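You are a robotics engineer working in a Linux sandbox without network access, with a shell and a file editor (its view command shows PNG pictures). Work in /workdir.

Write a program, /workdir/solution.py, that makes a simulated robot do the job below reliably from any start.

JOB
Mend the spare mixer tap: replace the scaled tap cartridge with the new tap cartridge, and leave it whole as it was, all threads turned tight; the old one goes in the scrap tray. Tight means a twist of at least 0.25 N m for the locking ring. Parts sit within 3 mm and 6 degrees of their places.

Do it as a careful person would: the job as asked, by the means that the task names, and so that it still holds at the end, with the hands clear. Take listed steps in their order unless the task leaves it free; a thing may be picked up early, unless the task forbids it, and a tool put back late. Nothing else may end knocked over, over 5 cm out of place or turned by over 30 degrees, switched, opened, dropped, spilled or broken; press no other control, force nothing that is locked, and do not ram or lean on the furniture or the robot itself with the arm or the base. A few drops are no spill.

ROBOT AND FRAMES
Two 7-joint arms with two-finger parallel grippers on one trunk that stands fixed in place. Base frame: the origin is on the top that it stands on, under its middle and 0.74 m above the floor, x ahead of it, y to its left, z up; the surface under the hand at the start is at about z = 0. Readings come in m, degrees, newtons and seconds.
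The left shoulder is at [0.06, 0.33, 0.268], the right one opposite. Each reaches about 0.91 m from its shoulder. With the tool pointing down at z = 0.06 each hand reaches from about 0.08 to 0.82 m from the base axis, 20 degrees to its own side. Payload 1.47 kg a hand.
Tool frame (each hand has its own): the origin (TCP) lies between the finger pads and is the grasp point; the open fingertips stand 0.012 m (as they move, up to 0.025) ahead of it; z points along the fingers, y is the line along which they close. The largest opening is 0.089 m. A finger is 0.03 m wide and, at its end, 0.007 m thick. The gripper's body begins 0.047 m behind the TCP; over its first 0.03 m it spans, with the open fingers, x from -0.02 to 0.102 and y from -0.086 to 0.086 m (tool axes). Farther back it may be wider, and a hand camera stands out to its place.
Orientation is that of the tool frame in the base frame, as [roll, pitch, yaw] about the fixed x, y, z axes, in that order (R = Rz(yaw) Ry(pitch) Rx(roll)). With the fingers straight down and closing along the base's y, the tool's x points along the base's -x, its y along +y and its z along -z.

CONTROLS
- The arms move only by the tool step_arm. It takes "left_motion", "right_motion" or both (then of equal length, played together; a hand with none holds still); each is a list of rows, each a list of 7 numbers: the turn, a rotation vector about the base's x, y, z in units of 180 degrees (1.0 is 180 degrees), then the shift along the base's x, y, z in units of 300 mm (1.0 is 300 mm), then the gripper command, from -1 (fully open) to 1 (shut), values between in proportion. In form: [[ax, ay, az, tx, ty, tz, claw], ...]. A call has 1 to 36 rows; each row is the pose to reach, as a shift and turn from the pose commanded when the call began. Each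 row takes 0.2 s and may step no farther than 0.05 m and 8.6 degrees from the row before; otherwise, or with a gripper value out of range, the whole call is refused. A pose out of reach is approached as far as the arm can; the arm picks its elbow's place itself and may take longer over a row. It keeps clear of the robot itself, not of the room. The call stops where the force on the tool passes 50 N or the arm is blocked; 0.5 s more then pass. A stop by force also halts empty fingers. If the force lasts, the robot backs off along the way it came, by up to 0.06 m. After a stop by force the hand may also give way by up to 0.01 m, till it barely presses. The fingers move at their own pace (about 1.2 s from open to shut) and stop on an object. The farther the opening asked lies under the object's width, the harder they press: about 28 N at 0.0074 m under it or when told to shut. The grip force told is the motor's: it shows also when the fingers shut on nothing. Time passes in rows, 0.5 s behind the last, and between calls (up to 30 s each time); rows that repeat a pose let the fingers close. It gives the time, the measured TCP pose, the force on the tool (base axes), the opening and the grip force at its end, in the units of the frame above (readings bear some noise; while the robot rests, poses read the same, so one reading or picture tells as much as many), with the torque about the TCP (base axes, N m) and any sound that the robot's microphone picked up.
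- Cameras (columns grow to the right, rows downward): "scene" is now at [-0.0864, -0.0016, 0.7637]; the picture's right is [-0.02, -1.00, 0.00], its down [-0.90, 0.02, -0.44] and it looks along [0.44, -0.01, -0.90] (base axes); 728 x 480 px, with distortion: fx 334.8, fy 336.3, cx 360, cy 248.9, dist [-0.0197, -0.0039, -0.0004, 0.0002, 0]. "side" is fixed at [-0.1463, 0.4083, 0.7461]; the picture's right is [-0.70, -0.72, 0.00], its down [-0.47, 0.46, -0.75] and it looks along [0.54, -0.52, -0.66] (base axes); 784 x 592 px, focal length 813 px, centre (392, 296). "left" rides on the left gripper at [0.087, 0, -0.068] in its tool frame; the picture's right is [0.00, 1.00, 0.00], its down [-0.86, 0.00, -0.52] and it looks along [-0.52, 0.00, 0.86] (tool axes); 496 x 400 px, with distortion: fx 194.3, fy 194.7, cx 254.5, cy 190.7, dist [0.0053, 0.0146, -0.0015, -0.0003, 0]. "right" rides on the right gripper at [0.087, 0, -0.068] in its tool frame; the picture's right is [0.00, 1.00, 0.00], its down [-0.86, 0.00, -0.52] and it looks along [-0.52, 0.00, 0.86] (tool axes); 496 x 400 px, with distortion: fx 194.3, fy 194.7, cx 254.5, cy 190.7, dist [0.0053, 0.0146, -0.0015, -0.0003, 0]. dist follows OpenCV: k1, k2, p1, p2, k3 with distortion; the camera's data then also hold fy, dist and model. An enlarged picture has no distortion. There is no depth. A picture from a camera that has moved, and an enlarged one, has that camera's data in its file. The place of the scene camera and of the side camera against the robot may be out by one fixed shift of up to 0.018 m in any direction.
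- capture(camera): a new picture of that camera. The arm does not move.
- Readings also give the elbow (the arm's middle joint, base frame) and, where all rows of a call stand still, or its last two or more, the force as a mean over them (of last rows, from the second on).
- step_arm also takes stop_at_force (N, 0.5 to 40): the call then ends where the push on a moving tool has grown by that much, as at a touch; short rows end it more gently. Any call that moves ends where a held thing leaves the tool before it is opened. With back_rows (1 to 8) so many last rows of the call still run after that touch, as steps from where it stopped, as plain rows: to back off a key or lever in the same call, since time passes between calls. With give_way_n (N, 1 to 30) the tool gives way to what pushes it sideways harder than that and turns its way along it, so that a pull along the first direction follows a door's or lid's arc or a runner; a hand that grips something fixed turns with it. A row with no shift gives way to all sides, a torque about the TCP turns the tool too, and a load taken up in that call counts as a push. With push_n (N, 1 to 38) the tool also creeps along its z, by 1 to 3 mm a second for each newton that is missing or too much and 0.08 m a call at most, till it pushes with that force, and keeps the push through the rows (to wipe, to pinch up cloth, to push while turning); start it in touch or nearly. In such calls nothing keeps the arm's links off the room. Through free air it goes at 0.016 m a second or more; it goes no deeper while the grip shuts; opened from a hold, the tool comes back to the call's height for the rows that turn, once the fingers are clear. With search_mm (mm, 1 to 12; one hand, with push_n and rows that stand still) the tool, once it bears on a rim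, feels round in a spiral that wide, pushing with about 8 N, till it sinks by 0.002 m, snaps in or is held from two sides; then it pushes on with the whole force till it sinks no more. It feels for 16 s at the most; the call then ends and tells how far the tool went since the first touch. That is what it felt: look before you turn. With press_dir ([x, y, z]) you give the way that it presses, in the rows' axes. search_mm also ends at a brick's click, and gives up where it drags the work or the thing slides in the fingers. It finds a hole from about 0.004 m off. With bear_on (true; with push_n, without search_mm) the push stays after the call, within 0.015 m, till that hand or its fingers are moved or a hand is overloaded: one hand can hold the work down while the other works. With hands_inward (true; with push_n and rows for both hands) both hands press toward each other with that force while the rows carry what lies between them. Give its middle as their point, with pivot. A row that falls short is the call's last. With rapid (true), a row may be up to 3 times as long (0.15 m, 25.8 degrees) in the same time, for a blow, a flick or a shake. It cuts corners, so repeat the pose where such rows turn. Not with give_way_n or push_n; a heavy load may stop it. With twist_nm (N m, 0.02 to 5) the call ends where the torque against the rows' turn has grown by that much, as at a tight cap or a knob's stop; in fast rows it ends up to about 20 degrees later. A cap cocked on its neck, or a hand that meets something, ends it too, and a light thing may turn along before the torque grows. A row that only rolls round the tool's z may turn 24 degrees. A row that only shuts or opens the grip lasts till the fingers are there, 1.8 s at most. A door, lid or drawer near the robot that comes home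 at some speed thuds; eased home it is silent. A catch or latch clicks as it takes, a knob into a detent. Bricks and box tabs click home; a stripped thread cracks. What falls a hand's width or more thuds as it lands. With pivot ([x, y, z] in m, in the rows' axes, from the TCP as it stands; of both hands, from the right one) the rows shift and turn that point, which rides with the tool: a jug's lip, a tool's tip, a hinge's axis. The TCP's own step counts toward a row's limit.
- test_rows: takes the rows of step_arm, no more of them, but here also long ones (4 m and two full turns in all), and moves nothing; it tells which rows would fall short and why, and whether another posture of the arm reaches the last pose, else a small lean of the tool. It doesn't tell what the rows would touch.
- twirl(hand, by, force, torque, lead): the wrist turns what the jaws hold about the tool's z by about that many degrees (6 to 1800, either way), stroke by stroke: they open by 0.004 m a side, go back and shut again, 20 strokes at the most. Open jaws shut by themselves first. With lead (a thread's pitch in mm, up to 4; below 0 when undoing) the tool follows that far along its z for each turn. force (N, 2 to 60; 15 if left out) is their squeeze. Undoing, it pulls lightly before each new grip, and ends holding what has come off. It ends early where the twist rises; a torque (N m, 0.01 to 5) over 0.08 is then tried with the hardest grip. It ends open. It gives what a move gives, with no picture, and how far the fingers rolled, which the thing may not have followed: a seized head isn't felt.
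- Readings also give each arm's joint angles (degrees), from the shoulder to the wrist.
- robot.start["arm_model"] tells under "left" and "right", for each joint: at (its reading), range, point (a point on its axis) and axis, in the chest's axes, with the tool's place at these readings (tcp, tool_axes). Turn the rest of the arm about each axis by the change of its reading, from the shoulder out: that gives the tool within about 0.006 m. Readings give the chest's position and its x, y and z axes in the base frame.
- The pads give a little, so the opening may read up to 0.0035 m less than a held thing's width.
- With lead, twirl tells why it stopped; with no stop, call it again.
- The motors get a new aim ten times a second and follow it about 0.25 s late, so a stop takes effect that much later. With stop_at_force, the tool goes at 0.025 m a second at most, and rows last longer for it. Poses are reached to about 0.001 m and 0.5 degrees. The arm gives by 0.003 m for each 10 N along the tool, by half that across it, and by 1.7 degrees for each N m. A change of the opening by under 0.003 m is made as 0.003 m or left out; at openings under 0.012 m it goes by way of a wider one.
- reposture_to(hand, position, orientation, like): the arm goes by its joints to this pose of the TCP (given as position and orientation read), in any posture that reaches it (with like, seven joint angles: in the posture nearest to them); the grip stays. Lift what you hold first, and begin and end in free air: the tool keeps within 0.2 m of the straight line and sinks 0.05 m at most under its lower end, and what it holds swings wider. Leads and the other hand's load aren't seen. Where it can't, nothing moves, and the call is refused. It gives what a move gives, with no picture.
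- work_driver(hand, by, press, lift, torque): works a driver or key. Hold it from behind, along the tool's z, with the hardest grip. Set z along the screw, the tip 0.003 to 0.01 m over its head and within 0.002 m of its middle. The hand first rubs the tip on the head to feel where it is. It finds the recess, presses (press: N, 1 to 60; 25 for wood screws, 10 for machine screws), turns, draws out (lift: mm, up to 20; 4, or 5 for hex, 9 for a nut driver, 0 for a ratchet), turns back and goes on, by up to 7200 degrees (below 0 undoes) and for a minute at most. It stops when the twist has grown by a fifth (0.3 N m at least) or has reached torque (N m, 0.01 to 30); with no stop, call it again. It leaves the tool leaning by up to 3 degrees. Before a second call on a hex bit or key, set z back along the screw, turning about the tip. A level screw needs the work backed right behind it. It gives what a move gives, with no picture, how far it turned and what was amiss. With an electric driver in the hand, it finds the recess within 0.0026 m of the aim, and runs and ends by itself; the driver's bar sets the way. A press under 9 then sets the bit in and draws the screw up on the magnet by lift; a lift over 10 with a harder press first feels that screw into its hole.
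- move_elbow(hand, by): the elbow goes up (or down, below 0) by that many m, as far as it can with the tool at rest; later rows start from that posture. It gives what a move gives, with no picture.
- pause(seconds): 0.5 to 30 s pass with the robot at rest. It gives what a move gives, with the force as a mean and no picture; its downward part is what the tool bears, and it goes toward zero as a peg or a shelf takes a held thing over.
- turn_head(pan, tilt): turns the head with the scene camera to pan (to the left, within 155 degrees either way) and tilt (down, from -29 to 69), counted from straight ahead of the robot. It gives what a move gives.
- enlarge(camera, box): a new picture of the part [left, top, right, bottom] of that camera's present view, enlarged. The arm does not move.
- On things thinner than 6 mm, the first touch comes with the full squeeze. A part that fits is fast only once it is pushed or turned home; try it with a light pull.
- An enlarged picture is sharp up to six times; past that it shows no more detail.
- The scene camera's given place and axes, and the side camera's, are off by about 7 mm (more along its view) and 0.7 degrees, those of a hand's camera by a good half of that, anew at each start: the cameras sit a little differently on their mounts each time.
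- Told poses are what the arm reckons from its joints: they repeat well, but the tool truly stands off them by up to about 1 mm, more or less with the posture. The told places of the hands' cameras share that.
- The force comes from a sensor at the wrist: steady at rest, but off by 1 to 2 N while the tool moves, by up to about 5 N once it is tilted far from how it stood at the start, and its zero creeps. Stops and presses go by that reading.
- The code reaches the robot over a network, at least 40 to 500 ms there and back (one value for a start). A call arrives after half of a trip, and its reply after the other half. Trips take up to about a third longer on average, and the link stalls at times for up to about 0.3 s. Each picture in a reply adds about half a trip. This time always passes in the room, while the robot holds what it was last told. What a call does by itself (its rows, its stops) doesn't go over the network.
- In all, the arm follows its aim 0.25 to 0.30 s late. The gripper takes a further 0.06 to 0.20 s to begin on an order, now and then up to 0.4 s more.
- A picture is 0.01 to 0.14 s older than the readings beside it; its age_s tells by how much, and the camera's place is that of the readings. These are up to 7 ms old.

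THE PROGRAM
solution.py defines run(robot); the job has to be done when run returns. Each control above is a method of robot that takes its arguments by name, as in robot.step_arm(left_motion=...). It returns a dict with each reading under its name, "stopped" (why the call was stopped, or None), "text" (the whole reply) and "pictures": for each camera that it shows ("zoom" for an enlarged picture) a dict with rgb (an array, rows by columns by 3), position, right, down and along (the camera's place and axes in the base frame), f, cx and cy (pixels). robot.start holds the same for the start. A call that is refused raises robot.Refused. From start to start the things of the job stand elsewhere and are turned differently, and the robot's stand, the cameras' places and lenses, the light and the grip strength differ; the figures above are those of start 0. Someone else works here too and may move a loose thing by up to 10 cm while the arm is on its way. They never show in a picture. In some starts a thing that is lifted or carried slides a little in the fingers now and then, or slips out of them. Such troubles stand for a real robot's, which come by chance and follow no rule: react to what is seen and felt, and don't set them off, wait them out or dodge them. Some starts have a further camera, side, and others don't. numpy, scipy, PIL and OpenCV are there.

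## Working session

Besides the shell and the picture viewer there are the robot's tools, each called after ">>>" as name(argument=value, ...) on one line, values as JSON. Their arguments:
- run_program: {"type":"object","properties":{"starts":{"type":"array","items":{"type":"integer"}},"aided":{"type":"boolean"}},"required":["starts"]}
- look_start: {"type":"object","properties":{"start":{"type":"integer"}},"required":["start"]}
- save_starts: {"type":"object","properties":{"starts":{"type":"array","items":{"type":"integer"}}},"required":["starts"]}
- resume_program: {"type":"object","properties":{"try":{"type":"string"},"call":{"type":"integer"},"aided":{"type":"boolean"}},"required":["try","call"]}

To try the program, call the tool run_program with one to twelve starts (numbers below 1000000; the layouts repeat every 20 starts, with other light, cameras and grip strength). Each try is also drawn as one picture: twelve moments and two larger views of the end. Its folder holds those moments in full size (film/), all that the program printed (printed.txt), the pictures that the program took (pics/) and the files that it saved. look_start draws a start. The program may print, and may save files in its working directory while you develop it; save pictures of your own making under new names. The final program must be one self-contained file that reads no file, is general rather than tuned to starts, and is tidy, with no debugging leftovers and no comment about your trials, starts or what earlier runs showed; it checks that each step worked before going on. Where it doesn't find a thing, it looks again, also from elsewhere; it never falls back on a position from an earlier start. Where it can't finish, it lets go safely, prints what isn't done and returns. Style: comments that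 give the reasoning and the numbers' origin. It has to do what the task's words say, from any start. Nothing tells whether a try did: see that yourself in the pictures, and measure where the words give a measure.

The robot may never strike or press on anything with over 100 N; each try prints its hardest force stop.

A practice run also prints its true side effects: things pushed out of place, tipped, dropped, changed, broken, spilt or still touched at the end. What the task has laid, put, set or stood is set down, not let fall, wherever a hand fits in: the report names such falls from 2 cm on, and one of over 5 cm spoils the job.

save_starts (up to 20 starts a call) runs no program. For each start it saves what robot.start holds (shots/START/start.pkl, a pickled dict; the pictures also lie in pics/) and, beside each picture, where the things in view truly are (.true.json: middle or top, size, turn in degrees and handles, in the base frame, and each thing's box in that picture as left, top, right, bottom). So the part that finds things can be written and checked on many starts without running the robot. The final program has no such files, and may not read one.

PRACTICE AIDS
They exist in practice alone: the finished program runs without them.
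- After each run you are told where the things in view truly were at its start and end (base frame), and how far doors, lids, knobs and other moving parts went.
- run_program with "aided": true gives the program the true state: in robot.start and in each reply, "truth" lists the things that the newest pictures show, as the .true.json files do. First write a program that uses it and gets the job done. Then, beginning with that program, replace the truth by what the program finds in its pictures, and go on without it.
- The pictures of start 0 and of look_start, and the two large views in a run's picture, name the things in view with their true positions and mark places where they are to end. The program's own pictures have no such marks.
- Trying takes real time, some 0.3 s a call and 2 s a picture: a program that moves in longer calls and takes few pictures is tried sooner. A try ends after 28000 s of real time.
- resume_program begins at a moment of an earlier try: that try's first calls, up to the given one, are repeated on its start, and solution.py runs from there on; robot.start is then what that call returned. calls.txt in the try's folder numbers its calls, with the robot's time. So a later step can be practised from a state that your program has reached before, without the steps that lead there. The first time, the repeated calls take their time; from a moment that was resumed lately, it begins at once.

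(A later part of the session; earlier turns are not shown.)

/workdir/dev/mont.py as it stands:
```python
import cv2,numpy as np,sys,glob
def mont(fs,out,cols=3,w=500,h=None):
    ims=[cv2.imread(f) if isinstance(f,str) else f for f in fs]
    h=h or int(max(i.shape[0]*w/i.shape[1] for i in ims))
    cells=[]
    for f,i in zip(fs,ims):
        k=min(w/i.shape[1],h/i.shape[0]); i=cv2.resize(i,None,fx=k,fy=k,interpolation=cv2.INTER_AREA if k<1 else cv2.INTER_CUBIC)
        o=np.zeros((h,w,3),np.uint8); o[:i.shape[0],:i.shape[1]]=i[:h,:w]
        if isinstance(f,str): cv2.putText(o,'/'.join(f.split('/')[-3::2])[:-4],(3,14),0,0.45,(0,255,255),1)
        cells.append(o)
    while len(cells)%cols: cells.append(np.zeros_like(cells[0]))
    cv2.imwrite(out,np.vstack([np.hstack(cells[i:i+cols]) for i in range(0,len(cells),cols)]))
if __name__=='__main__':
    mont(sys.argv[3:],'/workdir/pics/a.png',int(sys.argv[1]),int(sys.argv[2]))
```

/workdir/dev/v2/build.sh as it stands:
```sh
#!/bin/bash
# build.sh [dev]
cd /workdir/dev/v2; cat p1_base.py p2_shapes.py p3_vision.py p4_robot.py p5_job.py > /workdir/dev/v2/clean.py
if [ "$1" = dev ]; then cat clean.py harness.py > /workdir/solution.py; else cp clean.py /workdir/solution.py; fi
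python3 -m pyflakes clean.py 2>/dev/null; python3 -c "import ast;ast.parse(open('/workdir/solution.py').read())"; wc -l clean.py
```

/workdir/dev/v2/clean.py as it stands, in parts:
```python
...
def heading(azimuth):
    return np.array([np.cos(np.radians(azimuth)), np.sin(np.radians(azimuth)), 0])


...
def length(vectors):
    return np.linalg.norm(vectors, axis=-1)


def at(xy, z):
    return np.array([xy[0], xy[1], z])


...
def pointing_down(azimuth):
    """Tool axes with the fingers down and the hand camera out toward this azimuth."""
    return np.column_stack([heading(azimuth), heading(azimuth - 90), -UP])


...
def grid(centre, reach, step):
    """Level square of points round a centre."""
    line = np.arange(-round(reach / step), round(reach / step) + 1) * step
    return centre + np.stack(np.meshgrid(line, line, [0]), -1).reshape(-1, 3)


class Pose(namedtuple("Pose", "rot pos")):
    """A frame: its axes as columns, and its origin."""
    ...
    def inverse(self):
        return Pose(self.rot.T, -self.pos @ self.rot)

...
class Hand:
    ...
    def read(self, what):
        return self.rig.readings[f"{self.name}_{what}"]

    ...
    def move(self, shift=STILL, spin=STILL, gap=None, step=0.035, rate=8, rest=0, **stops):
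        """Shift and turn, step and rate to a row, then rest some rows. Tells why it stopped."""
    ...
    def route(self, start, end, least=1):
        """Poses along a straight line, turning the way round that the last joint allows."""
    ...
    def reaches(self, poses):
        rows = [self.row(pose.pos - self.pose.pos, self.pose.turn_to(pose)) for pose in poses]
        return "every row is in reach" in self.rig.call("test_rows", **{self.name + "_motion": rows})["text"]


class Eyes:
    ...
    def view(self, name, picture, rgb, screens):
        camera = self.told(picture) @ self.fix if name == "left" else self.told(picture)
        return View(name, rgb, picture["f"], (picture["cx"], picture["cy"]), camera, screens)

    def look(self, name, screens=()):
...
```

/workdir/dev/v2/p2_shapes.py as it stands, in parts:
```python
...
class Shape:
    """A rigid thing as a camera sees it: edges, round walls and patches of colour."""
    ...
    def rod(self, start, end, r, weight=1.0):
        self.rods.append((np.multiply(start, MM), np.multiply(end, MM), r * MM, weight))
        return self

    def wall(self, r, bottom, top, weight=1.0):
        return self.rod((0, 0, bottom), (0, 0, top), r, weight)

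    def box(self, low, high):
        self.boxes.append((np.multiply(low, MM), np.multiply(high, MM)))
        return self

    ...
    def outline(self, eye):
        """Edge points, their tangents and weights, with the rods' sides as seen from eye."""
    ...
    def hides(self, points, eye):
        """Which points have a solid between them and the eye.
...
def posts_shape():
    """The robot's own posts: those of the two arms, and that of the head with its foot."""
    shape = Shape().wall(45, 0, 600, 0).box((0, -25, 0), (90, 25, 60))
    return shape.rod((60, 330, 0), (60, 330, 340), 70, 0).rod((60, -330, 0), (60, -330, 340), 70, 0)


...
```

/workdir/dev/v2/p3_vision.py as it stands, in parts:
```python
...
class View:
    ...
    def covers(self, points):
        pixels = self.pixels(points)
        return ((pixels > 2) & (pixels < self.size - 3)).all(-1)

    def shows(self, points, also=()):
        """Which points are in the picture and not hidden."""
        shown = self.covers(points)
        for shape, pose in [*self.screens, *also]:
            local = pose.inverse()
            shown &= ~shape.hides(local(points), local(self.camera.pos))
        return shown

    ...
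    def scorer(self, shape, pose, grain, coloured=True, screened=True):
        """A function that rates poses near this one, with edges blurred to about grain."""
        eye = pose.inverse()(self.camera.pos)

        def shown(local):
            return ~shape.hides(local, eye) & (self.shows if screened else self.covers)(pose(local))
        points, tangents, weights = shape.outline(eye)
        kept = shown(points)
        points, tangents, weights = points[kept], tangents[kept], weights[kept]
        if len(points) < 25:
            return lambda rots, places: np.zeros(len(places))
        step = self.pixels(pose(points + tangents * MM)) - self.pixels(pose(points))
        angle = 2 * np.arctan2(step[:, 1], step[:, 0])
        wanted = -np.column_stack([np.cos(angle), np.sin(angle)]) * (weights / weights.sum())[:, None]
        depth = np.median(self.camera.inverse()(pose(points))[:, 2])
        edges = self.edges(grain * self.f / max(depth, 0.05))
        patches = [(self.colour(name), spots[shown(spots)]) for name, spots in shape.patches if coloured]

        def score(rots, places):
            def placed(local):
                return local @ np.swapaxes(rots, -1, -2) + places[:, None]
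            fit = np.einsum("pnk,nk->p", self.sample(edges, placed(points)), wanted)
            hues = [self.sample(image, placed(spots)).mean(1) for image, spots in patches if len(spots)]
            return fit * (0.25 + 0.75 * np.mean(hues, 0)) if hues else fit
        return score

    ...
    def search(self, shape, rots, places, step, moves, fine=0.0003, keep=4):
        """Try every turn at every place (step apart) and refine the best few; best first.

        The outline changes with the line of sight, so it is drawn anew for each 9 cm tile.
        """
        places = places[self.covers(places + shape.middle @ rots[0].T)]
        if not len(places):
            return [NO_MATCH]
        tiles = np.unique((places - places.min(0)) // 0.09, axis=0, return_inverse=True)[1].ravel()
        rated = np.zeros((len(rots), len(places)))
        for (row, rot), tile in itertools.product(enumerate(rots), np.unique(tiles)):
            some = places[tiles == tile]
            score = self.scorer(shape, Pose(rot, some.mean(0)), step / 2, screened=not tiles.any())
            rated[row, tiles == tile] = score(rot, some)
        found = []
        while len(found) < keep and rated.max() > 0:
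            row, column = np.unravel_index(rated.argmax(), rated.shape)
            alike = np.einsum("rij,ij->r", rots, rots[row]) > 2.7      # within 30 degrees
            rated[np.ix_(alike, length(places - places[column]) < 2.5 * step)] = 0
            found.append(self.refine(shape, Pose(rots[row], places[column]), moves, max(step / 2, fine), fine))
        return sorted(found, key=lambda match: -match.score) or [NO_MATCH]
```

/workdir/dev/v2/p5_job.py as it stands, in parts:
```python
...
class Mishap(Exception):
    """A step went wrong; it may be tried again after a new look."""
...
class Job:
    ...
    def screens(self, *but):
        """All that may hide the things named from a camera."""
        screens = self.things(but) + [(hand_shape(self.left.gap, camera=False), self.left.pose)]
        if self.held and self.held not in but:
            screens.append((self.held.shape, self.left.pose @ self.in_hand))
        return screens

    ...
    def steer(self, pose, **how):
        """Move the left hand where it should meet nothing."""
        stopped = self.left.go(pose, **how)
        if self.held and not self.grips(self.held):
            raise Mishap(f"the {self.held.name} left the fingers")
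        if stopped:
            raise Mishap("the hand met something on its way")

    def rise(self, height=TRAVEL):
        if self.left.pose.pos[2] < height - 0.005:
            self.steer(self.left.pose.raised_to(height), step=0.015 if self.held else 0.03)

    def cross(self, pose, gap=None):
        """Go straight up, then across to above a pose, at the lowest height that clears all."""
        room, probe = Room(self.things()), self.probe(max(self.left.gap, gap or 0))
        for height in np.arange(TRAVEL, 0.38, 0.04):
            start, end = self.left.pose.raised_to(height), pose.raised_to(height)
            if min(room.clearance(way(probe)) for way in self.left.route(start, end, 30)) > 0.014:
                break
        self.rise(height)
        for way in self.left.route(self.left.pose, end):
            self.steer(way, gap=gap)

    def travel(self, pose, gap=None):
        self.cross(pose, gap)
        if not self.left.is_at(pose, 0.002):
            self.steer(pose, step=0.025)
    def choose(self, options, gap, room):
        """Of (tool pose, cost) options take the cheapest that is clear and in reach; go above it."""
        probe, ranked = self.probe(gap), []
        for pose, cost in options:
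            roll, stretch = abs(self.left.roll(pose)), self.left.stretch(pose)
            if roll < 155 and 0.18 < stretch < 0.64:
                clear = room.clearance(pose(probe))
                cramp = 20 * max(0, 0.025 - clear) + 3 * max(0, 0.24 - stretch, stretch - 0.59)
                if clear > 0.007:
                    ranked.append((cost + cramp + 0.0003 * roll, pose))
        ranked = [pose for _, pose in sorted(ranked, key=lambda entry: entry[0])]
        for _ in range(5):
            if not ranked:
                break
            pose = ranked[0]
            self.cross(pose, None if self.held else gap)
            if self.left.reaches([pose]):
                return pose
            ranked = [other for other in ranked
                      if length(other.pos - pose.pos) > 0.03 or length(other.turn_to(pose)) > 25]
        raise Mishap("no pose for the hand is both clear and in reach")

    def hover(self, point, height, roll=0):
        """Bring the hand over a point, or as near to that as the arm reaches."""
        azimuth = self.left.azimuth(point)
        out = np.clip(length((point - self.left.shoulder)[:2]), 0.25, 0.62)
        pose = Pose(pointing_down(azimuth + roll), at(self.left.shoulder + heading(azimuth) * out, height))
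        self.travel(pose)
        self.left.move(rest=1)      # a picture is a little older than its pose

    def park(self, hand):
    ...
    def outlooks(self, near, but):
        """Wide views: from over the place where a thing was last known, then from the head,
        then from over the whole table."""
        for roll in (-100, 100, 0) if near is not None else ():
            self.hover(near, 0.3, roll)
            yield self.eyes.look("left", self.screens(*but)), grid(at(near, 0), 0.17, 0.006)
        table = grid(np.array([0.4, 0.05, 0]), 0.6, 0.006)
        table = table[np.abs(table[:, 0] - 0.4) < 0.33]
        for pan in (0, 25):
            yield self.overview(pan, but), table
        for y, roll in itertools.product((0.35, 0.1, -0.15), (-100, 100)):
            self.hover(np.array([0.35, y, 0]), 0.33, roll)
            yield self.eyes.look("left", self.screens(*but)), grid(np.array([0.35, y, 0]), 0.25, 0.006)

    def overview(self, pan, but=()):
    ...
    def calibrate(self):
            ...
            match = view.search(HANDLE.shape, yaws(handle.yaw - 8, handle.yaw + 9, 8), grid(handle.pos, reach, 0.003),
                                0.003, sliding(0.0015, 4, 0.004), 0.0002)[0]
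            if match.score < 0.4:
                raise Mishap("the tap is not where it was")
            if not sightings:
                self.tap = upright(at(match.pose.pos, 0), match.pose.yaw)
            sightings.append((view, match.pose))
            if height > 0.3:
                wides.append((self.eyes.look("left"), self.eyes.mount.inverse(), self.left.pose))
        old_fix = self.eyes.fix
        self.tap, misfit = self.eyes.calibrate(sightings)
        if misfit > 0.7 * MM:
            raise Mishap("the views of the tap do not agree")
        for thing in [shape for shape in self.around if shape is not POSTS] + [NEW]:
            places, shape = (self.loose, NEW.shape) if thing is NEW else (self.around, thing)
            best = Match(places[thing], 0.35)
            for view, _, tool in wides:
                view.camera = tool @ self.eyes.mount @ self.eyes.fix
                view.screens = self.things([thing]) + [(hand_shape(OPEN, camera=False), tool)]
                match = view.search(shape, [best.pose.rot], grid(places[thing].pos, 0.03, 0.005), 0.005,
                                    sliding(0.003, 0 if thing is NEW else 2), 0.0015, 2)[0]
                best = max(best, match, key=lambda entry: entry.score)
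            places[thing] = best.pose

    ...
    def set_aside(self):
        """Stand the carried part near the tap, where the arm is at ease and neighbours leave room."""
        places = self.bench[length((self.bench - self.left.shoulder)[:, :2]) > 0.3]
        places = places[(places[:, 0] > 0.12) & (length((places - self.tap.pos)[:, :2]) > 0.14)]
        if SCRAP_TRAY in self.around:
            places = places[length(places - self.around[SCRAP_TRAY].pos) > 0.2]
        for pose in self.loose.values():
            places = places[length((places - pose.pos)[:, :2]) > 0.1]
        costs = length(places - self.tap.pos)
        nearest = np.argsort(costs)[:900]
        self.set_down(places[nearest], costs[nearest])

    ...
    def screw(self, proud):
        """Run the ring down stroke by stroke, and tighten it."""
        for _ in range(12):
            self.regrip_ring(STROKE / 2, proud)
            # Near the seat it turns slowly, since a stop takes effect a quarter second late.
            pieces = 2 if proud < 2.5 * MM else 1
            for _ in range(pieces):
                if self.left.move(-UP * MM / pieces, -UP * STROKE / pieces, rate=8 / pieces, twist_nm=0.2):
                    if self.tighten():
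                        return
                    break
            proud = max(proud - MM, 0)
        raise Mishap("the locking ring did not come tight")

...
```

```bash
cd /workdir && sed -n '/ unscrew(/,/ set_down(/p' runs/021_start0/log.txt | cut -c1-130 | head -50;  sed -n '/ start_thread(/,/ check_seated(/p' runs/021_start0/log.txt | cut -c1-130; cat dev/v2/t.py
```

```text
  128 unscrew(-0)
    . 129 r (245.9,15.3,92.4|-119.9,51.7) F=[-3.3, -1.4, 5.1] T=-0.09 g=0.0228 t=215.9
    . 130 r (245.9,15.2,92.3|-120.0,51.9) F=[-4.3, -2.4, 7.9] T=0.05 g=0.0228 t=217.2
    . 131 r (245.8,15.2,92.3|-120.1,52.0) F=[-0.6, 0.9, 6.5] T=-0.01 g=0.0228 t=218.4
    . 132 l (245.5,86.2,162.4|67.5,0.1) F=[-4.5, -0.1, 2.1] T=0.01 g=0.0476 t=225.1
    . 133 l (245.6,86.1,162.5|67.5,0.1) F=[0.5, -0.2, -0.2] T=0.01 g=0.0596 t=226.7
    . 134 l (246.3,86.7,162.4|-172.9,0.1) F=[0.0, -0.7, 0.1] T=0.01 g=0.0596 t=229.8
    . 135 l (247.6,87.6,162.7|-172.2,0.4) F=[0.1, -0.2, -0.2] T=0.00 g=0.0596 t=230.8
    . 136 l (247.5,87.0,163.0|-172.2,0.3) F=[2.7, -0.4, -0.1] T=-0.03 g=0.0476 t=232.2
    . 137 l (245.3,85.4,163.9|67.9,0.4) F=[-3.3, -5.5, -0.8] T=0.05 g=0.0476 t=235.9
    . 138 l (245.2,85.4,163.8|68.2,0.4) F=[0.3, 0.1, 0.1] T=0.01 g=0.06 t=237.3
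    . 139 l (246.9,87.3,164.1|-172.7,0.1) F=[0.1, 0.1, 0.4] T=0.01 g=0.06 t=240.6
    . 140 l (247.0,87.5,162.5|-172.4,0.1) F=[-0.1, 0.1, -0.2] T=0.00 g=0.06 t=241.6
    . 141 l (247.1,87.0,163.2|-172.4,0.1) F=[1.5, -1.7, 0.1] T=0.03 g=0.048 t=243.6
    . 142 l (245.8,85.8,163.9|67.9,0.2) F=[-5.5, -2.0, 0.8] T=-0.03 g=0.048 t=247.3
    . 143 l (245.7,85.8,163.9|68.2,0.2) F=[0.4, 0.0, 0.4] T=0.01 g=0.0592 t=248.8
    . 144 l (246.4,87.3,163.7|-173.0,0.1) F=[0.5, 0.0, 0.1] T=-0.01 g=0.0592 t=252.0
    . 145 l (247.8,87.1,165.0|-172.3,0.4) F=[0.1, 0.2, 0.2] T=0.00 g=0.0592 t=253.0
    . 146 l (247.8,86.9,165.0|-172.2,0.4) F=[0.1, 0.0, 0.4] T=0.00 g=0.0476 t=255.0
    . 147 l (245.9,86.4,165.8|67.6,0.3) F=[-5.0, -2.5, 1.3] T=-0.03 g=0.0472 t=258.7
    . 148 l (245.9,86.3,165.8|67.9,0.3) F=[0.3, -0.3, 0.3] T=0.01 g=0.0596 t=260.4
    . 149 l (247.5,87.3,165.5|-173.0,0.0) F=[0.0, -0.3, -0.4] T=0.01 g=0.0596 t=263.7
    . 150 l (247.6,87.4,165.5|-172.3,0.0) F=[-0.1, -0.2, 0.0] T=0.01 g=0.0596 t=264.8
    . 151 l (247.2,87.0,165.5|-172.0,0.1) F=[0.1, -0.1, 0.1] T=-0.03 g=0.0476 t=266.7
    . 152 l (245.6,85.6,166.3|68.0,0.4) F=[-6.1, -1.5, 0.8] T=-0.04 g=0.0476 t=270.4
    . 153 l (245.6,85.6,166.4|68.0,0.4) F=[-3.3, -5.6, -6.7] T=-0.03 g=0.0476 t=271.6
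    . 154 l (245.6,85.6,166.4|68.0,0.4) F=[-5.7, -2.6, -0.1] T=-0.04 g=0.0476 t=272.5
    . 155 l (245.6,85.6,166.4|68.2,0.4) F=[0.2, -0.2, -0.2] T=0.00 g=0.06 t=274.2
    . 156 l (246.6,87.2,166.6|-173.0,0.2) F=[-0.1, -0.4, -0.2] T=0.00 g=0.06 t=277.5
    . 157 l (247.9,87.3,166.8|-172.3,0.2) F=[0.2, -0.3, -0.3] T=0.00 g=0.06 t=278.6
    . 158 l (247.9,87.2,166.8|-172.3,0.2) F=[0.0, -0.1, 0.0] T=0.01 g=0.048 t=280.6
    . 159 l (245.5,85.5,167.6|67.8,0.3) F=[-6.5, -4.2, 0.4] T=-0.05 g=0.048 t=284.2
    . 160 l (245.4,85.5,167.6|67.8,0.3) F=[-3.2, -7.8, -9.2] T=-0.04 g=0.048 t=285.5
    . 161 l (245.5,85.5,167.6|67.8,0.3) F=[-6.7, -3.9, 0.2] T=-0.03 g=0.048 t=286.3
    . 162 l (245.4,85.5,167.6|67.9,0.3) F=[0.0, 0.0, 0.3] T=0.00 g=0.0592 t=288.0
    . 163 l (246.9,87.1,167.2|-172.5,0.1) F=[0.4, 0.1, 0.4] T=0.00 g=0.0592 t=291.2
    . 164 l (247.1,87.2,168.5|-172.2,0.1) F=[-0.2, 0.1, 0.2] T=0.00 g=0.0592 t=292.3
    . 165 l (247.1,86.9,168.5|-172.2,0.2) F=[0.1, -0.2, 0.3] T=0.01 g=0.0472 t=294.3
    . 166 l (246.0,86.0,168.5|67.8,0.1) F=[-4.7, -3.5, -0.4] T=0.00 g=0.0472 t=297.9
    . 167 l (246.0,86.3,171.5|68.1,0.0) F=[-1.9, -2.8, -2.2] T=0.00 g=0.0472 t=299.2
  . 168 l (247.5,87.4,251.2|67.7,0.1) F=[-0.1, -0.1, -0.5] T=-0.01 g=0.0472 t=301.0
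  168 set_down([402],[402])
  323 start_thread()
    323 push(locking ring,5)
      . 324 l (245.9,87.4,182.4|67.8,0.4) F=[-0.1, 0.3, -0.3] T=0.00 g=0.048 t=520.6
      . 325 l (245.8,87.5,181.0|67.8,0.4) F=[0.2, 0.3, -0.4] T=0.01 g=0.048 t=521.9
      . 326 l (246.2,87.1,178.3|67.8,0.4) F=[-0.3, 0.2, 0.2] T=0.00 g=0.048 t=523.1
      . 327 l (246.0,87.4,176.8|67.8,0.4) F=[0.1, -0.2, -0.1] T=0.01 g=0.048 t=524.4
      . 328 l (246.1,87.4,174.6|67.8,0.4) F=[0.0, 0.0, 0.0] T=0.01 g=0.048 t=525.6
      . 329 l (246.1,87.4,172.5|67.8,0.4) F=[-0.3, 0.4, -0.2] T=0.01 g=0.048 t=526.9
      . 330 l (246.1,87.4,170.9|67.8,0.4) F=[-0.1, -0.1, -0.1] T=0.00 g=0.048 t=528.1
      . 331 l (246.0,87.3,168.5|67.8,0.4) F=[-0.1, -0.2, 0.0] T=0.00 g=0.048 t=529.4
      . 332 l (246.1,87.1,167.6|67.8,0.4) F=[-0.9, 0.8, 3.4] T=0.01 g=0.048 t=530.6
      . 333 l (246.1,87.1,167.6|67.7,0.3) F=[-2.3, 0.1, 7.1] T=0.03 g=0.048 t=531.9
    333 measure_in_hand()
      ~ v0334 search <(246.6,87.8,143.5|157.7,0.1) s=0.47> 2nd 0.34 0.2s
      -> (246.5,87.9,143.0|157.7,0.3)
  . 335 l (246.1,87.1,167.6|67.8,0.3) F=[-0.7, -2.4, 2.8] T=0.01 g=0.048 t=533.4
  335 screw(0.006)
    . 336 l (246.0,88.2,166.6|67.8,0.3) F=[-0.6, 0.0, 0.1] T=0.01 g=0.0592 t=534.7
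    . 337 l (246.1,88.2,166.6|67.8,0.3) F=[-0.5, 0.0, 0.1] T=0.00 g=0.0592 t=535.5
    . 338 l (246.0,88.1,167.6|67.3,0.1) F=[0.0, 0.6, 0.3] T=0.00 g=0.0592 t=536.6
    . 339 l (246.4,87.9,167.8|67.3,0.3) F=[0.3, -0.2, 0.1] T=0.01 g=0.048 t=538.6
    . 340 l (244.8,87.0,166.8|-173.0,0.0) F=[-2.7, -2.9, 0.6] T=0.04 g=0.048 t=545.2
    . 341 l (246.0,88.1,166.7|-172.5,0.0) F=[0.0, -0.6, 0.0] T=0.00 g=0.0592 t=546.5
    . 342 l (246.3,87.8,166.4|67.6,0.1) F=[-0.1, -0.2, 0.0] T=0.00 g=0.0592 t=549.7
    . 343 l (246.2,87.9,166.4|67.3,0.1) F=[-0.3, -0.3, 0.1] T=0.00 g=0.0592 t=550.8
    . 344 l (246.4,87.8,166.5|67.6,0.1) F=[0.5, 0.0, -0.3] T=0.01 g=0.048 t=552.8
    . 345 l (245.5,87.1,165.6|-172.6,0.3) F=[-3.1, -3.8, 0.6] T=0.04 g=0.048 t=559.4
    . 346 l (245.5,87.1,165.5|-172.7,0.2) F=[0.4, -0.2, -0.2] T=0.01 g=0.0592 t=561.1
    . 347 l (246.2,88.2,165.4|68.0,0.2) F=[0.3, -0.3, -0.5] T=0.02 g=0.0592 t=564.4
    . 348 l (247.4,88.2,166.3|67.5,0.1) F=[0.6, -0.4, -0.2] T=0.00 g=0.0592 t=565.5
    . 349 l (246.9,88.3,166.0|67.5,0.3) F=[-4.2, 1.0, 0.8] T=0.03 g=0.0472 t=567.7
    . 350 l (244.4,87.0,165.2|-172.6,0.3) F=[-9.1, -2.2, 4.2] T=0.03 g=0.0472 t=574.3
    . 351 l (244.4,87.1,165.1|-172.8,0.3) F=[-0.6, 0.4, 0.2] T=0.00 g=0.0596 t=576.0
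    . 352 l (246.9,88.1,164.0|68.2,0.2) F=[-0.4, 0.3, -0.1] T=0.01 g=0.0596 t=579.2
    . 353 l (247.3,88.5,165.2|67.6,0.3) F=[0.0, 0.1, -0.2] T=0.01 g=0.0596 t=580.3
    . 354 l (246.8,88.7,165.1|67.6,0.3) F=[-4.3, 0.8, 1.3] T=0.00 g=0.0476 t=582.1
    . 355 l (244.7,87.0,164.1|-172.8,0.1) F=[-6.1, -3.1, 1.5] T=0.01 g=0.0476 t=588.7
    . 356 l (244.6,87.0,164.1|-173.0,0.1) F=[-0.1, 0.4, 0.1] T=-0.01 g=0.0592 t=590.4
    . 357 l (247.1,88.3,164.0|68.5,0.1) F=[0.5, 0.2, 0.3] T=-0.01 g=0.0592 t=593.6
    . 358 l (246.8,88.2,163.9|67.6,0.1) F=[-0.4, 0.6, -0.4] T=-0.01 g=0.0592 t=594.7
    . 359 l (246.4,88.2,163.8|67.6,0.1) F=[2.1, -1.8, 0.3] T=0.05 g=0.048 t=596.5
    . 360 l (246.5,86.2,163.0|-52.6,0.1) F=[-0.1, -5.9, 0.5] T=0.05 g=0.048 t=603.1
    . 361 l (245.2,87.1,162.6|-172.9,0.3) F=[-5.8, -3.7, 1.5] T=0.03 g=0.048 t=609.8
    . 362 l (245.2,87.1,162.6|-173.0,0.3) F=[0.1, 0.1, 0.8] T=-0.01 g=0.0592 t=611.5
    . 363 l (246.9,88.3,163.3|68.2,0.1) F=[0.4, -0.4, 0.3] T=0.00 g=0.0592 t=614.7
    . 364 l (246.8,87.6,161.8|67.5,0.2) F=[0.4, 0.0, 0.4] T=0.00 g=0.0592 t=615.8
    . 365 l (246.5,87.8,161.6|67.5,0.3) F=[-2.4, 0.7, 3.3] T=-0.04 g=0.0472 t=617.7
    . 366 l (246.3,86.6,160.9|-52.4,0.1) F=[-1.7, -3.7, 0.4] T=0.04 g=0.0472 t=624.4
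    . 367 l (246.3,88.4,160.5|-168.0,0.1) F=[-0.3, 1.2, 1.7] T=-0.17 g=0.0472 t=631.0
    # 367 step_arm ['stopped in row 30 (left hand): the torque grew by the amount asked; the commanded pose is now the measured on
    367 tighten()
      . 368 l (246.3,88.4,160.5|-169.4,0.0) F=[-0.5, 0.8, 0.2] T=0.44 g=0.0472 t=632.3
      . 369 l (246.3,88.4,160.5|-169.5,0.0) F=[-0.8, 0.2, 1.4] T=0.33 g=0.0472 t=633.4
      . 370 l (246.3,88.4,160.5|-171.3,0.0) F=[-0.2, -1.2, 0.2] T=0.57 g=0.0472 t=634.6
      . 371 l (246.3,88.4,160.5|-171.6,0.0) F=[0.7, -1.4, 0.2] T=0.24 g=0.0472 t=635.7
      -> True
  371 let_go(locking ring)
    . 372 l (246.2,88.3,160.4|-172.3,0.0) F=[-0.2, -0.3, 0.3] T=0.00 g=0.0656 t=637.0
    . 373 l (246.1,88.4,225.0|-172.3,0.0) F=[0.1, -0.1, 0.0] T=-0.01 g=0.0656 t=638.6
  . 374 l (246.1,88.3,224.9|-172.3,0.0) F=[0.0, 0.0, 0.1] T=-0.01 g=0.0656 t=639.5
  374 check_seated(locking ring)
import sys,time; sys.path.insert(0,'/workdir/dev')
import data,pickle,os
for p in ('p1_base','p2_shapes','p3_vision'): exec(open(f'/workdir/dev/v2/{p}.py').read())
NAME={'handle':'tap handle','dome':'dome cover','ring':'locking ring','old':'scaled tap cartridge','new':'new tap cartridge','tap':'spare mixer tap','green':'parts tray','red':'scrap tray','leaflet':'leaflet'}
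if os.path.exists('/tmp/cal.pkl'): CAL=pickle.load(open('/tmp/cal.pkl','rb'))
else:
    CAL={r:data.calib(data.shots(r))[0] for r in data.RUNS}; pickle.dump(CAL,open('/tmp/cal.pkl','wb'))
GOOD=data.RUNS
def view(c,run):
    im=data.img(c); x=CAL[run] if im.shape[1]<600 else np.zeros(6); o,A=data.cam(c,x); p=dict(c,rgb=im)
    if 'dist' in c:
        K=np.array([[c['f'],0,c['cx']],[0,c['fy'],c['cy']],[0,0,1]]); K2=K.copy(); K2[1,1]=c['f']
        p['rgb']=cv2.undistort(im,K,np.array(c['dist']),None,K2)
    U,_,Vt=np.linalg.svd(A)
    return View('left',p['rgb'],c['f'],(c['cx'],c['cy']),Pose(U@Vt,np.array(o)),[(hand_shape(c['gap'],False),Pose(c['rot'],c['pos']))] if im.shape[1]<600 else [])
def true(c,n):
    t=c['truth'][NAME[n]]; p=at(t['centre'],t['foot_top_z'][0]); y=t['yaw']
    if n=='handle': p=p-0.0335*heading(y)
    if n=='tap': p=p-0.0297*heading(y)
    if n=='leaflet': p=p-0.0965*heading(y+90)
    return upright(p,y)
def draw(v,shape,pose,im=None,col=(0,255,0),k=1):
    if im is None: im=cv2.resize(v.rgb[:,:,::-1].astype(np.uint8),None,fx=k,fy=k,interpolation=cv2.INTER_CUBIC)
    eye=pose.inverse()(v.camera.pos); P,T,W=shape.outline(eye); ok=v.shows(pose(P),[(shape,pose)])
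    for q in v.pixels(pose(P[ok])):
        if np.abs(q).max()<5000: cv2.circle(im,tuple(int(a) for a in ((q+0.5)*k-0.5)*16),16,col,-1,cv2.LINE_AA,4)
    return im
SH={'handle':handle_shape(),'dome':dome_shape(),'ring':ring_shape(),'old':cartridge_shape('scale','scale'),'new':cartridge_shape('blue','grey')}
SEAT={'handle':0.166,'dome':0.134,'ring':0.137,'old':0.112,'new':0.112}
def tap(parts):
    s=body_shape()
    for n in parts: s.add(SH[n],SEAT[n])
    return s
from mont import mont
```

```bash
cd /workdir/dev/v2 && python3 - <<'EOF'
import re
def sub(f,a,b,n=1):
    s=open(f).read(); assert s.count(a)>=1,(f,a); assert n!=1 or s.count(a)==1,(f,a,s.count(a)); open(f,'w').write(s.replace(a,b))
sub('p2_shapes.py','''    """The robot's own posts: those of the two arms, and that of the head with its foot."""
    shape = Shape().wall(45, 0, 600, 0).box((0, -25, 0), (90, 25, 60))
''','''    """The robot's own posts: those of the two arms, and that of the head, which leans back."""
    shape = Shape().wall(45, 0, 60, 0).box((0, -25, 0), (90, 25, 60)).rod((0, 0, 60), (-150, 0, 500), 25, 0)
''')
sub('p3_vision.py','''
        def shown(local):
            return ~shape.hides(local, eye) & (self.shows if screened else self.covers)(pose(local))
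        points, tangents, weights = shape.outline(eye)
        kept = shown(points)
        points, tangents, weights = points[kept], tangents[kept], weights[kept]
        if len(points) < 25:
''','''
        def facing(local):
            return ~shape.hides(local, eye) & self.covers(pose(local))

        def shown(local):
            return facing(local) & (self.shows(pose(local)) if screened else True)
        points, tangents, weights = shape.outline(eye)
        kept = shown(points)
        # A few edges fit anywhere by chance, so a thing that is mostly screened cannot score high.
        weights = weights / max(weights[kept].sum(), weights[facing(points)].sum() / 3, 1)
        points, tangents, weights = points[kept], tangents[kept], weights[kept]
        if len(points) < 25:
''')
sub('p3_vision.py',"* (weights / weights.sum())[:, None]","* weights[:, None]")
sub('p3_vision.py',"so it is drawn anew for each 9 cm tile.","so it is drawn anew for each tile of places\n        that spans some 15 degrees of the view.")
sub('p3_vision.py',"        tiles = np.unique((places - places.min(0)) // 0.09, axis=0, return_inverse=True)[1].ravel()",
"        span = max(0.09, 0.27 * length(places - self.camera.pos).min())\n        tiles = np.unique((places - places.min(0)) // span, axis=0, return_inverse=True)[1].ravel()")

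sub('p5_job.py','''        if stopped:
            raise Mishap("the hand met something on its way")
''','''        if stopped:
            raise Mishap("the hand met something on its way")
        if length(self.left.pose.pos - pose.pos) > 0.01:
            raise Mishap("the arm fell short")
''')
sub('p5_job.py','''    def cross(self, pose, gap=None):
        """Go straight up, then across to above a pose, at the lowest height that clears all."""
''','''    def cross(self, pose, gap=None):
        """Go straight up, then across to above a pose, at the lowest height that clears all.

        Nothing moves unless the arm can go the whole way and down to the pose; tells whether it can.
        """
''')
sub('p5_job.py','''        self.rise(height)
        for way in self.left.route(self.left.pose, end):
            self.steer(way, gap=gap)

    def travel(self, pose, gap=None):
        self.cross(pose, gap)
''','''        route = self.left.route(start, end)
        if not self.left.reaches([start, *self.left.route(start, end, 6), pose]):
            return False
        self.rise(height)
        for way in route:
            self.steer(way, gap=gap)
        return True

    def travel(self, pose, gap=None):
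        if not self.cross(pose, gap):
            raise Mishap("the arm cannot go where it should")
''')
sub('p5_job.py','''        for _ in range(5):
            if not ranked:
                break
            pose = ranked[0]
            self.cross(pose, None if self.held else gap)
            if self.left.reaches([pose]):
                return pose
''','''        for _ in range(12):
            if not ranked:
                break
            pose = ranked[0]
            if self.cross(pose, None if self.held else gap):
                return pose
''')
sub('p5_job.py','''        """Bring the hand over a point, or as near to that as the arm reaches."""
        azimuth = self.left.azimuth(point)
        out = np.clip(length((point - self.left.shoulder)[:2]), 0.25, 0.62)
        pose = Pose(pointing_down(azimuth + roll), at(self.left.shoulder + heading(azimuth) * out, height))
        self.travel(pose)
        self.left.move(rest=1)      # a picture is a little older than its pose
''','''        """Bring the hand over a point, or near that; tells whether the arm could."""
        azimuth = self.left.azimuth(point)
        out = np.clip(length((point - self.left.shoulder)[:2]), 0.25, 0.62)
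        pose = Pose(pointing_down(azimuth + roll), at(self.left.shoulder + heading(azimuth) * out, height))
        if not self.cross(pose):
            return False
        self.steer(pose, step=0.025, rest=1)      # at rest, as a picture is a little older than its pose
        return True
''')
sub('p5_job.py','''            self.hover(near, 0.3, roll)
            yield self.eyes.look("left", self.screens(*but)), grid(at(near, 0), 0.17, 0.006)
''','''            if self.hover(near, 0.3, roll):
                yield self.eyes.look("left", self.screens(*but)), grid(at(near, 0), 0.17, 0.006)
''')
sub('p5_job.py','''            self.hover(np.array([0.35, y, 0]), 0.33, roll)
            yield self.eyes.look("left", self.screens(*but)), grid(np.array([0.35, y, 0]), 0.25, 0.006)
''','''            if self.hover(np.array([0.35, y, 0]), 0.33, roll):
                yield self.eyes.look("left", self.screens(*but)), grid(np.array([0.35, y, 0]), 0.25, 0.006)
''')
sub('p5_job.py','''                wides.append((self.eyes.look("left"), self.eyes.mount.inverse(), self.left.pose))
        old_fix = self.eyes.fix
''','''                wides.append((self.eyes.look("left"), self.left.pose))
''')
sub('p5_job.py',"for view, _, tool in wides:","for view, tool in wides:")
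sub('p5_job.py','''        places = places[(places[:, 0] > 0.12) & (length((places - self.tap.pos)[:, :2]) > 0.14)]
''','''        places = places[(places[:, 0] > 0.12) & (length((places - self.tap.pos)[:, :2]) > 0.14)]
        places = places[places[:, 1] > self.tap.pos[1] + 0.05]      # the other side is the right arm's
''')
EOF
./build.sh dev
cat > /workdir/dev/v2/rep.sh <<'EOF'
#!/bin/bash
# rep.sh NNN : short report on a batch
cd /workdir/runs
for d in $1_*; do echo "=== $d $(tail -1 $d/log.txt)"; grep -E '!!|leant|out of reach|thud|crack|left the tool|blocked|Traceback|Error|fall short' $d/log.txt | sed 's/^ *//' | cut -c1-${2:-190} | head -${3:-12}; done
EOF
chmod +x /workdir/dev/v2/rep.sh
```

```text
1475 clean.py
```

>>> run_program(starts=[2,3,4,5,6,7,8,9,10,11,14,17], aided=true)

```text
start 2: the program ran to its end; ended at 879 s after 515 calls; force stops 0; side effects: none; picture: runs/022_start2/film.png
truly, at the start (base frame, m): spare mixer tap middle [0.26, 0.052, 0.074], turned -109.0 degrees; new tap cartridge middle [0.424, 0.22, 0.042], turned -89.0 degrees; dome cover middle [0.269, 0.08, 0.148], turned -109.0 degrees; tap handle middle [0.259, 0.048, 0.182], turned -109.0 degrees; scrap tray top [0.334, -0.206, 0.004], turned -100.0 degrees; leaflet middle [0.61, 0.047, 0.133], turned -86.0 degrees; scrap tray middle [0.334, -0.206, 0.006], turned -100.0 degrees; parts tray middle [0.368, 0.274, 0.006], turned -89.0 degrees
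truly, at the end (base frame, m): spare mixer tap middle [0.259, 0.053, 0.074], turned -108.0 degrees; new tap cartridge middle [0.268, 0.081, 0.15], turned -125.0 degrees; dome cover middle [0.268, 0.081, 0.148], turned 117.0 degrees; tap handle middle [0.258, 0.049, 0.182], turned -107.0 degrees; scaled tap cartridge middle [0.334, -0.204, 0.042], turned -179.0 degrees; scrap tray top [0.334, -0.206, 0.004], turned -100.0 degrees; parts tray middle [0.368, 0.274, 0.006], turned -89.0 degrees; scrap tray middle [0.334, -0.206, 0.006], turned -100.0 degrees
The tap has its new cartridge and is whole again; the old one is in the scrap tray.

start 3: the program ran to its end; ended at 809 s after 508 calls; force stops 0; side effects: none; picture: runs/022_start3/film.png
truly, at the start (base frame, m): spare mixer tap middle [0.322, 0.151, 0.074], turned -83.0 degrees; new tap cartridge middle [0.315, 0.37, 0.042], turned -85.0 degrees; dome cover middle [0.318, 0.181, 0.148], turned -83.0 degrees; tap handle middle [0.322, 0.147, 0.182], turned -83.0 degrees; scrap tray top [0.234, -0.105, 0.004], turned -78.0 degrees; leaflet middle [0.514, 0.119, 0.133], turned -92.0 degrees
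truly, at the end (base frame, m): spare mixer tap middle [0.321, 0.151, 0.074], turned -82.0 degrees; new tap cartridge middle [0.317, 0.181, 0.15], turned -131.0 degrees; dome cover middle [0.317, 0.181, 0.148], turned -164.0 degrees; tap handle middle [0.322, 0.148, 0.182], turned -81.0 degrees; scaled tap cartridge middle [0.235, -0.105, 0.042], turned 179.0 degrees; scrap tray top [0.234, -0.105, 0.004], turned -78.0 degrees; parts tray middle [0.255, 0.42, 0.006], turned -85.0 degrees
The tap has its new cartridge and is whole again; the old one is in the scrap tray.

start 4: the program ran to its end; ended at 820 s after 514 calls; force stops 0; side effects: none; picture: runs/022_start4/film.png
truly, at the start (base frame, m): spare mixer tap middle [0.315, -0.009, 0.074], turned -84.0 degrees; new tap cartridge middle [0.323, 0.209, 0.042], turned -80.0 degrees; dome cover middle [0.312, 0.021, 0.148], turned -84.0 degrees; tap handle middle [0.316, -0.012, 0.182], turned -84.0 degrees; scrap tray top [0.258, -0.227, 0.004], turned -88.0 degrees; leaflet middle [0.515, 0.048, 0.133], turned -85.0 degrees; parts tray middle [0.259, 0.254, 0.006], turned -80.0 degrees; scrap tray middle [0.258, -0.227, 0.006], turned -88.0 degrees
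truly, at the end (base frame, m): spare mixer tap middle [0.315, -0.009, 0.074], turned -84.0 degrees; new tap cartridge middle [0.311, 0.021, 0.15], turned -102.0 degrees; dome cover middle [0.312, 0.021, 0.148], turned -111.0 degrees; tap handle middle [0.315, -0.012, 0.182], turned -84.0 degrees; scaled tap cartridge middle [0.258, -0.228, 0.042], turned 119.0 degrees; scrap tray top [0.258, -0.227, 0.004], turned -88.0 degrees; parts tray middle [0.259, 0.254, 0.006], turned -80.0 degrees; scrap tray middle [0.258, -0.227, 0.006], turned -88.0 degrees
The tap has its new cartridge and is whole again; the old one is in the scrap tray.

start 5: the program ran to its end; ended at 800 s after 530 calls; force stops 0; side effects: none; picture: runs/022_start5/film.png
truly, at the start (base frame, m): spare mixer tap middle [0.261, 0.042, 0.074], turned -96.0 degrees; new tap cartridge middle [0.377, 0.239, 0.042], turned -77.0 degrees; dome cover middle [0.264, 0.072, 0.148], turned -96.0 degrees; tap handle middle [0.261, 0.039, 0.182], turned -96.0 degrees; scrap tray top [0.309, -0.178, 0.004], turned -94.0 degrees; scrap tray middle [0.309, -0.178, 0.006], turned -94.0 degrees; leaflet middle [0.568, 0.146, 0.133], turned -87.0 degrees; parts tray middle [0.311, 0.281, 0.006], turned -77.0 degrees
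truly, at the end (base frame, m): spare mixer tap middle [0.261, 0.042, 0.074], turned -96.0 degrees; new tap cartridge middle [0.264, 0.072, 0.15], turned -114.0 degrees; dome cover middle [0.264, 0.072, 0.148], turned 81.0 degrees; tap handle middle [0.261, 0.039, 0.182], turned -95.0 degrees; scaled tap cartridge middle [0.308, -0.176, 0.042], turned -180.0 degrees; scrap tray top [0.309, -0.178, 0.004], turned -94.0 degrees; parts tray middle [0.311, 0.281, 0.006], turned -77.0 degrees
The tap has its new cartridge and is whole again; the old one is in the scrap tray.

start 6: the program ran to its end; ended at 309 s after 188 calls; force stops 0; side effects: none; picture: runs/022_start6/film.png
truly, at the start (base frame, m): spare mixer tap middle [0.406, 0.09, 0.074], turned -92.0 degrees; new tap cartridge middle [0.39, 0.26, 0.042], turned -92.0 degrees; dome cover middle [0.407, 0.12, 0.148], turned -92.0 degrees; tap handle middle [0.406, 0.086, 0.182], turned -92.0 degrees; scrap tray top [0.33, -0.172, 0.004], turned -111.0 degrees; scrap tray middle [0.33, -0.172, 0.006], turned -111.0 degrees; parts tray middle [0.337, 0.316, 0.006], turned -92.0 degrees; leaflet middle [0.597, 0.145, 0.133], turned -89.0 degrees
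truly, at the end (base frame, m): spare mixer tap middle [0.406, 0.09, 0.074], turned -91.0 degrees; new tap cartridge middle [0.391, 0.26, 0.042], turned -92.0 degrees; locking ring middle [0.406, 0.12, 0.146], turned -91.0 degrees; dome cover middle [0.361, 0.36, 0.018], turned 0.0 degrees; tap handle middle [0.447, 0.449, 0.016], turned -180.0 degrees; scaled tap cartridge middle [0.406, 0.12, 0.15], turned -91.0 degrees; scrap tray top [0.33, -0.172, 0.004], turned -111.0 degrees; parts tray middle [0.337, 0.316, 0.006], turned -92.0 degrees
Stopped: the tap is not where it was. Not done: take off the locking ring; scrap the scaled cartridge; fit the new cartridge; fit the locking ring; fit the dome cover; fit the tap handle.

start 7: the program ran to its end; ended at 284 s after 194 calls; force stops 0; side effects: none; picture: runs/022_start7/film.png
truly, at the start (base frame, m): spare mixer tap middle [0.298, -0.06, 0.074], turned -96.0 degrees; new tap cartridge middle [0.383, 0.115, 0.042], turned -91.0 degrees; dome cover middle [0.301, -0.03, 0.148], turned -96.0 degrees; tap handle middle [0.298, -0.064, 0.182], turned -96.0 degrees; scrap tray top [0.344, -0.321, 0.004], turned -109.0 degrees; scrap tray middle [0.344, -0.321, 0.006], turned -109.0 degrees; parts tray middle [0.329, 0.171, 0.006], turned -91.0 degrees; leaflet middle [0.598, 0.001, 0.133], turned -86.0 degrees
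truly, at the end (base frame, m): spare mixer tap middle [0.298, -0.06, 0.074], turned -96.0 degrees; new tap cartridge middle [0.384, 0.115, 0.042], turned -91.0 degrees; locking ring middle [0.301, -0.03, 0.146], turned -96.0 degrees; dome cover middle [0.351, 0.21, 0.018], turned -61.0 degrees; tap handle middle [0.143, 0.001, 0.016], turned -121.0 degrees; scaled tap cartridge middle [0.301, -0.03, 0.15], turned -96.0 degrees; scrap tray top [0.344, -0.321, 0.004], turned -109.0 degrees; scrap tray middle [0.344, -0.321, 0.006], turned -109.0 degrees
Stopped: no pose for the hand is both clear and in reach. Not done: take off the locking ring; scrap the scaled cartridge; fit the new cartridge; fit the locking ring; fit the dome cover; fit the tap handle.

start 8: the program ran to its end; ended at 903 s after 516 calls; force stops 0; side effects: none; picture: runs/022_start8/film.png
truly, at the start (base frame, m): spare mixer tap middle [0.263, 0.054, 0.074], turned -77.0 degrees; new tap cartridge middle [0.388, 0.231, 0.042], turned -88.0 degrees; dome cover middle [0.256, 0.083, 0.148], turned -77.0 degrees; tap handle middle [0.264, 0.051, 0.182], turned -77.0 degrees; scrap tray top [0.358, -0.222, 0.004], turned -95.0 degrees; scrap tray middle [0.358, -0.222, 0.006], turned -95.0 degrees; leaflet middle [0.613, 0.121, 0.133], turned -94.0 degrees; parts tray middle [0.331, 0.284, 0.006], turned -88.0 degrees
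truly, at the end (base frame, m): spare mixer tap middle [0.263, 0.054, 0.074], turned -77.0 degrees; new tap cartridge middle [0.256, 0.084, 0.15], turned -126.0 degrees; locking ring middle [0.256, 0.084, 0.146], turned -79.0 degrees; dome cover middle [0.256, 0.084, 0.148], turned -57.0 degrees; tap handle middle [0.263, 0.051, 0.182], turned -78.0 degrees; scaled tap cartridge middle [0.358, -0.221, 0.042], turned -118.0 degrees; scrap tray top [0.358, -0.222, 0.004], turned -95.0 degrees; parts tray middle [0.331, 0.284, 0.006], turned -88.0 degrees; scrap tray middle [0.358, -0.222, 0.006], turned -95.0 degrees
The tap has its new cartridge and is whole again; the old one is in the scrap tray.

start 9: the program ran to its end; ended at 941 s after 529 calls; force stops 0; side effects: none; picture: runs/022_start9/film.png
truly, at the start (base frame, m): spare mixer tap middle [0.305, 0.041, 0.074], turned -76.0 degrees; new tap cartridge middle [0.382, 0.27, 0.042], turned -80.0 degrees; dome cover middle [0.298, 0.071, 0.148], turned -76.0 degrees; tap handle middle [0.306, 0.038, 0.182], turned -76.0 degrees; scrap tray top [0.292, -0.204, 0.004], turned -85.0 degrees; parts tray middle [0.318, 0.314, 0.006], turned -80.0 degrees; leaflet middle [0.563, -0.001, 0.133], turned -93.0 degrees; scrap tray middle [0.292, -0.204, 0.006], turned -85.0 degrees
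truly, at the end (base frame, m): spare mixer tap middle [0.305, 0.042, 0.074], turned -76.0 degrees; new tap cartridge middle [0.298, 0.071, 0.15], turned -112.0 degrees; dome cover middle [0.298, 0.071, 0.148], turned -94.0 degrees; tap handle middle [0.306, 0.038, 0.182], turned -76.0 degrees; scaled tap cartridge middle [0.292, -0.202, 0.042], turned 180.0 degrees; scrap tray top [0.292, -0.204, 0.004], turned -85.0 degrees; parts tray middle [0.318, 0.314, 0.006], turned -80.0 degrees; scrap tray middle [0.292, -0.204, 0.006], turned -85.0 degrees
The tap has its new cartridge and is whole again; the old one is in the scrap tray.

start 10: the program ran to its end; ended at 726 s after 492 calls; force stops 0; side effects: none; picture: runs/022_start10/film.png
truly, at the start (base frame, m): spare mixer tap middle [0.351, -0.065, 0.074], turned -90.0 degrees; new tap cartridge middle [0.328, 0.123, 0.042], turned -97.0 degrees; dome cover middle [0.351, -0.035, 0.148], turned -90.0 degrees; tap handle middle [0.351, -0.069, 0.182], turned -90.0 degrees; scrap tray top [0.296, -0.281, 0.004], turned -96.0 degrees; leaflet middle [0.539, -0.126, 0.133], turned -89.0 degrees; parts tray middle [0.28, 0.184, 0.006], turned -97.0 degrees; scrap tray middle [0.296, -0.281, 0.006], turned -96.0 degrees
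truly, at the end (base frame, m): spare mixer tap middle [0.351, -0.065, 0.074], turned -90.0 degrees; new tap cartridge middle [0.351, -0.035, 0.15], turned -104.0 degrees; dome cover middle [0.351, -0.035, 0.148], turned 173.0 degrees; tap handle middle [0.351, -0.069, 0.182], turned -90.0 degrees; scaled tap cartridge middle [0.301, -0.249, 0.042], turned -90.0 degrees; scrap tray top [0.296, -0.281, 0.004], turned -96.0 degrees; scrap tray middle [0.296, -0.281, 0.006], turned -96.0 degrees; parts tray middle [0.28, 0.184, 0.006], turned -97.0 degrees
The tap has its new cartridge and is whole again; the old one is in the scrap tray.

start 11: the program ran to its end; ended at 804 s after 506 calls; force stops 0; side effects: none; picture: runs/022_start11/film.png
truly, at the start (base frame, m): spare mixer tap middle [0.168, 0.056, 0.074], turned -107.0 degrees; new tap cartridge middle [0.333, 0.225, 0.042], turned -93.0 degrees; dome cover middle [0.177, 0.085, 0.148], turned -107.0 degrees; tap handle middle [0.167, 0.053, 0.182], turned -107.0 degrees; scrap tray top [0.28, -0.212, 0.004], turned -99.0 degrees; leaflet middle [0.549, -0.033, 0.133], turned -82.0 degrees; scrap tray middle [0.28, -0.212, 0.006], turned -99.0 degrees; parts tray middle [0.281, 0.283, 0.006], turned -93.0 degrees
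truly, at the end (base frame, m): spare mixer tap middle [0.166, 0.057, 0.074], turned -106.0 degrees; new tap cartridge middle [0.174, 0.086, 0.15], turned -144.0 degrees; locking ring middle [0.175, 0.086, 0.146], turned 173.0 degrees; dome cover middle [0.175, 0.086, 0.148], turned -66.0 degrees; tap handle middle [0.165, 0.053, 0.182], turned -107.0 degrees; scaled tap cartridge middle [0.279, -0.21, 0.042], turned 152.0 degrees; scrap tray top [0.28, -0.212, 0.004], turned -99.0 degrees; parts tray middle [0.281, 0.283, 0.006], turned -93.0 degrees; scrap tray middle [0.28, -0.212, 0.006], turned -99.0 degrees
The tap has its new cartridge and is whole again; the old one is in the scrap tray.

start 14: the program ran to its end; ended at 860 s after 528 calls; force stops 0; side effects: none; picture: runs/022_start14/film.png
truly, at the start (base frame, m): spare mixer tap middle [0.335, -0.008, 0.074], turned -41.0 degrees; new tap cartridge middle [0.378, 0.184, 0.042], turned -97.0 degrees; dome cover middle [0.312, 0.012, 0.148], turned -41.0 degrees; tap handle middle [0.337, -0.01, 0.182], turned -41.0 degrees; scrap tray top [0.295, -0.245, 0.004], turned -91.0 degrees; leaflet middle [0.566, -0.036, 0.133], turned -92.0 degrees; scrap tray middle [0.295, -0.245, 0.006], turned -91.0 degrees; parts tray middle [0.33, 0.245, 0.006], turned -97.0 degrees
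truly, at the end (base frame, m): spare mixer tap middle [0.334, -0.008, 0.074], turned -42.0 degrees; new tap cartridge middle [0.312, 0.012, 0.15], turned -118.0 degrees; dome cover middle [0.312, 0.012, 0.148], turned 96.0 degrees; tap handle middle [0.337, -0.011, 0.182], turned -43.0 degrees; scaled tap cartridge middle [0.295, -0.241, 0.042], turned -93.0 degrees; scrap tray top [0.295, -0.245, 0.004], turned -91.0 degrees; parts tray middle [0.33, 0.245, 0.006], turned -97.0 degrees; scrap tray middle [0.295, -0.245, 0.006], turned -91.0 degrees
The tap has its new cartridge and is whole again; the old one is in the scrap tray.

start 17: the program ran to its end; ended at 328 s after 194 calls; force stops 0; side effects: none; picture: runs/022_start17/film.png
truly, at the start (base frame, m): spare mixer tap middle [0.272, -0.056, 0.074], turned -100.0 degrees; new tap cartridge middle [0.351, 0.161, 0.042], turned -98.0 degrees; dome cover middle [0.277, -0.026, 0.148], turned -100.0 degrees; tap handle middle [0.271, -0.059, 0.182], turned -100.0 degrees; scrap tray top [0.303, -0.32, 0.004], turned -63.0 degrees; leaflet middle [0.562, -0.142, 0.133], turned -92.0 degrees; parts tray middle [0.304, 0.223, 0.006], turned -98.0 degrees; scrap tray middle [0.303, -0.32, 0.006], turned -63.0 degrees
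truly, at the end (base frame, m): spare mixer tap middle [0.272, -0.056, 0.074], turned -100.0 degrees; new tap cartridge middle [0.351, 0.161, 0.042], turned -98.0 degrees; locking ring middle [0.277, -0.026, 0.146], turned -100.0 degrees; dome cover middle [0.398, 0.04, 0.014], turned 29.0 degrees; tap handle middle [0.459, 0.163, 0.016], turned 90.0 degrees; scaled tap cartridge middle [0.277, -0.026, 0.15], turned -100.0 degrees; scrap tray top [0.303, -0.32, 0.004], turned -63.0 degrees; scrap tray middle [0.303, -0.32, 0.006], turned -63.0 degrees; parts tray middle [0.304, 0.223, 0.006], turned -98.0 degrees
Stopped: no pose for the hand is both clear and in reach. Not done: take off the locking ring; scrap the scaled cartridge; fit the new cartridge; fit the locking ring; fit the dome cover; fit the tap handle.
```

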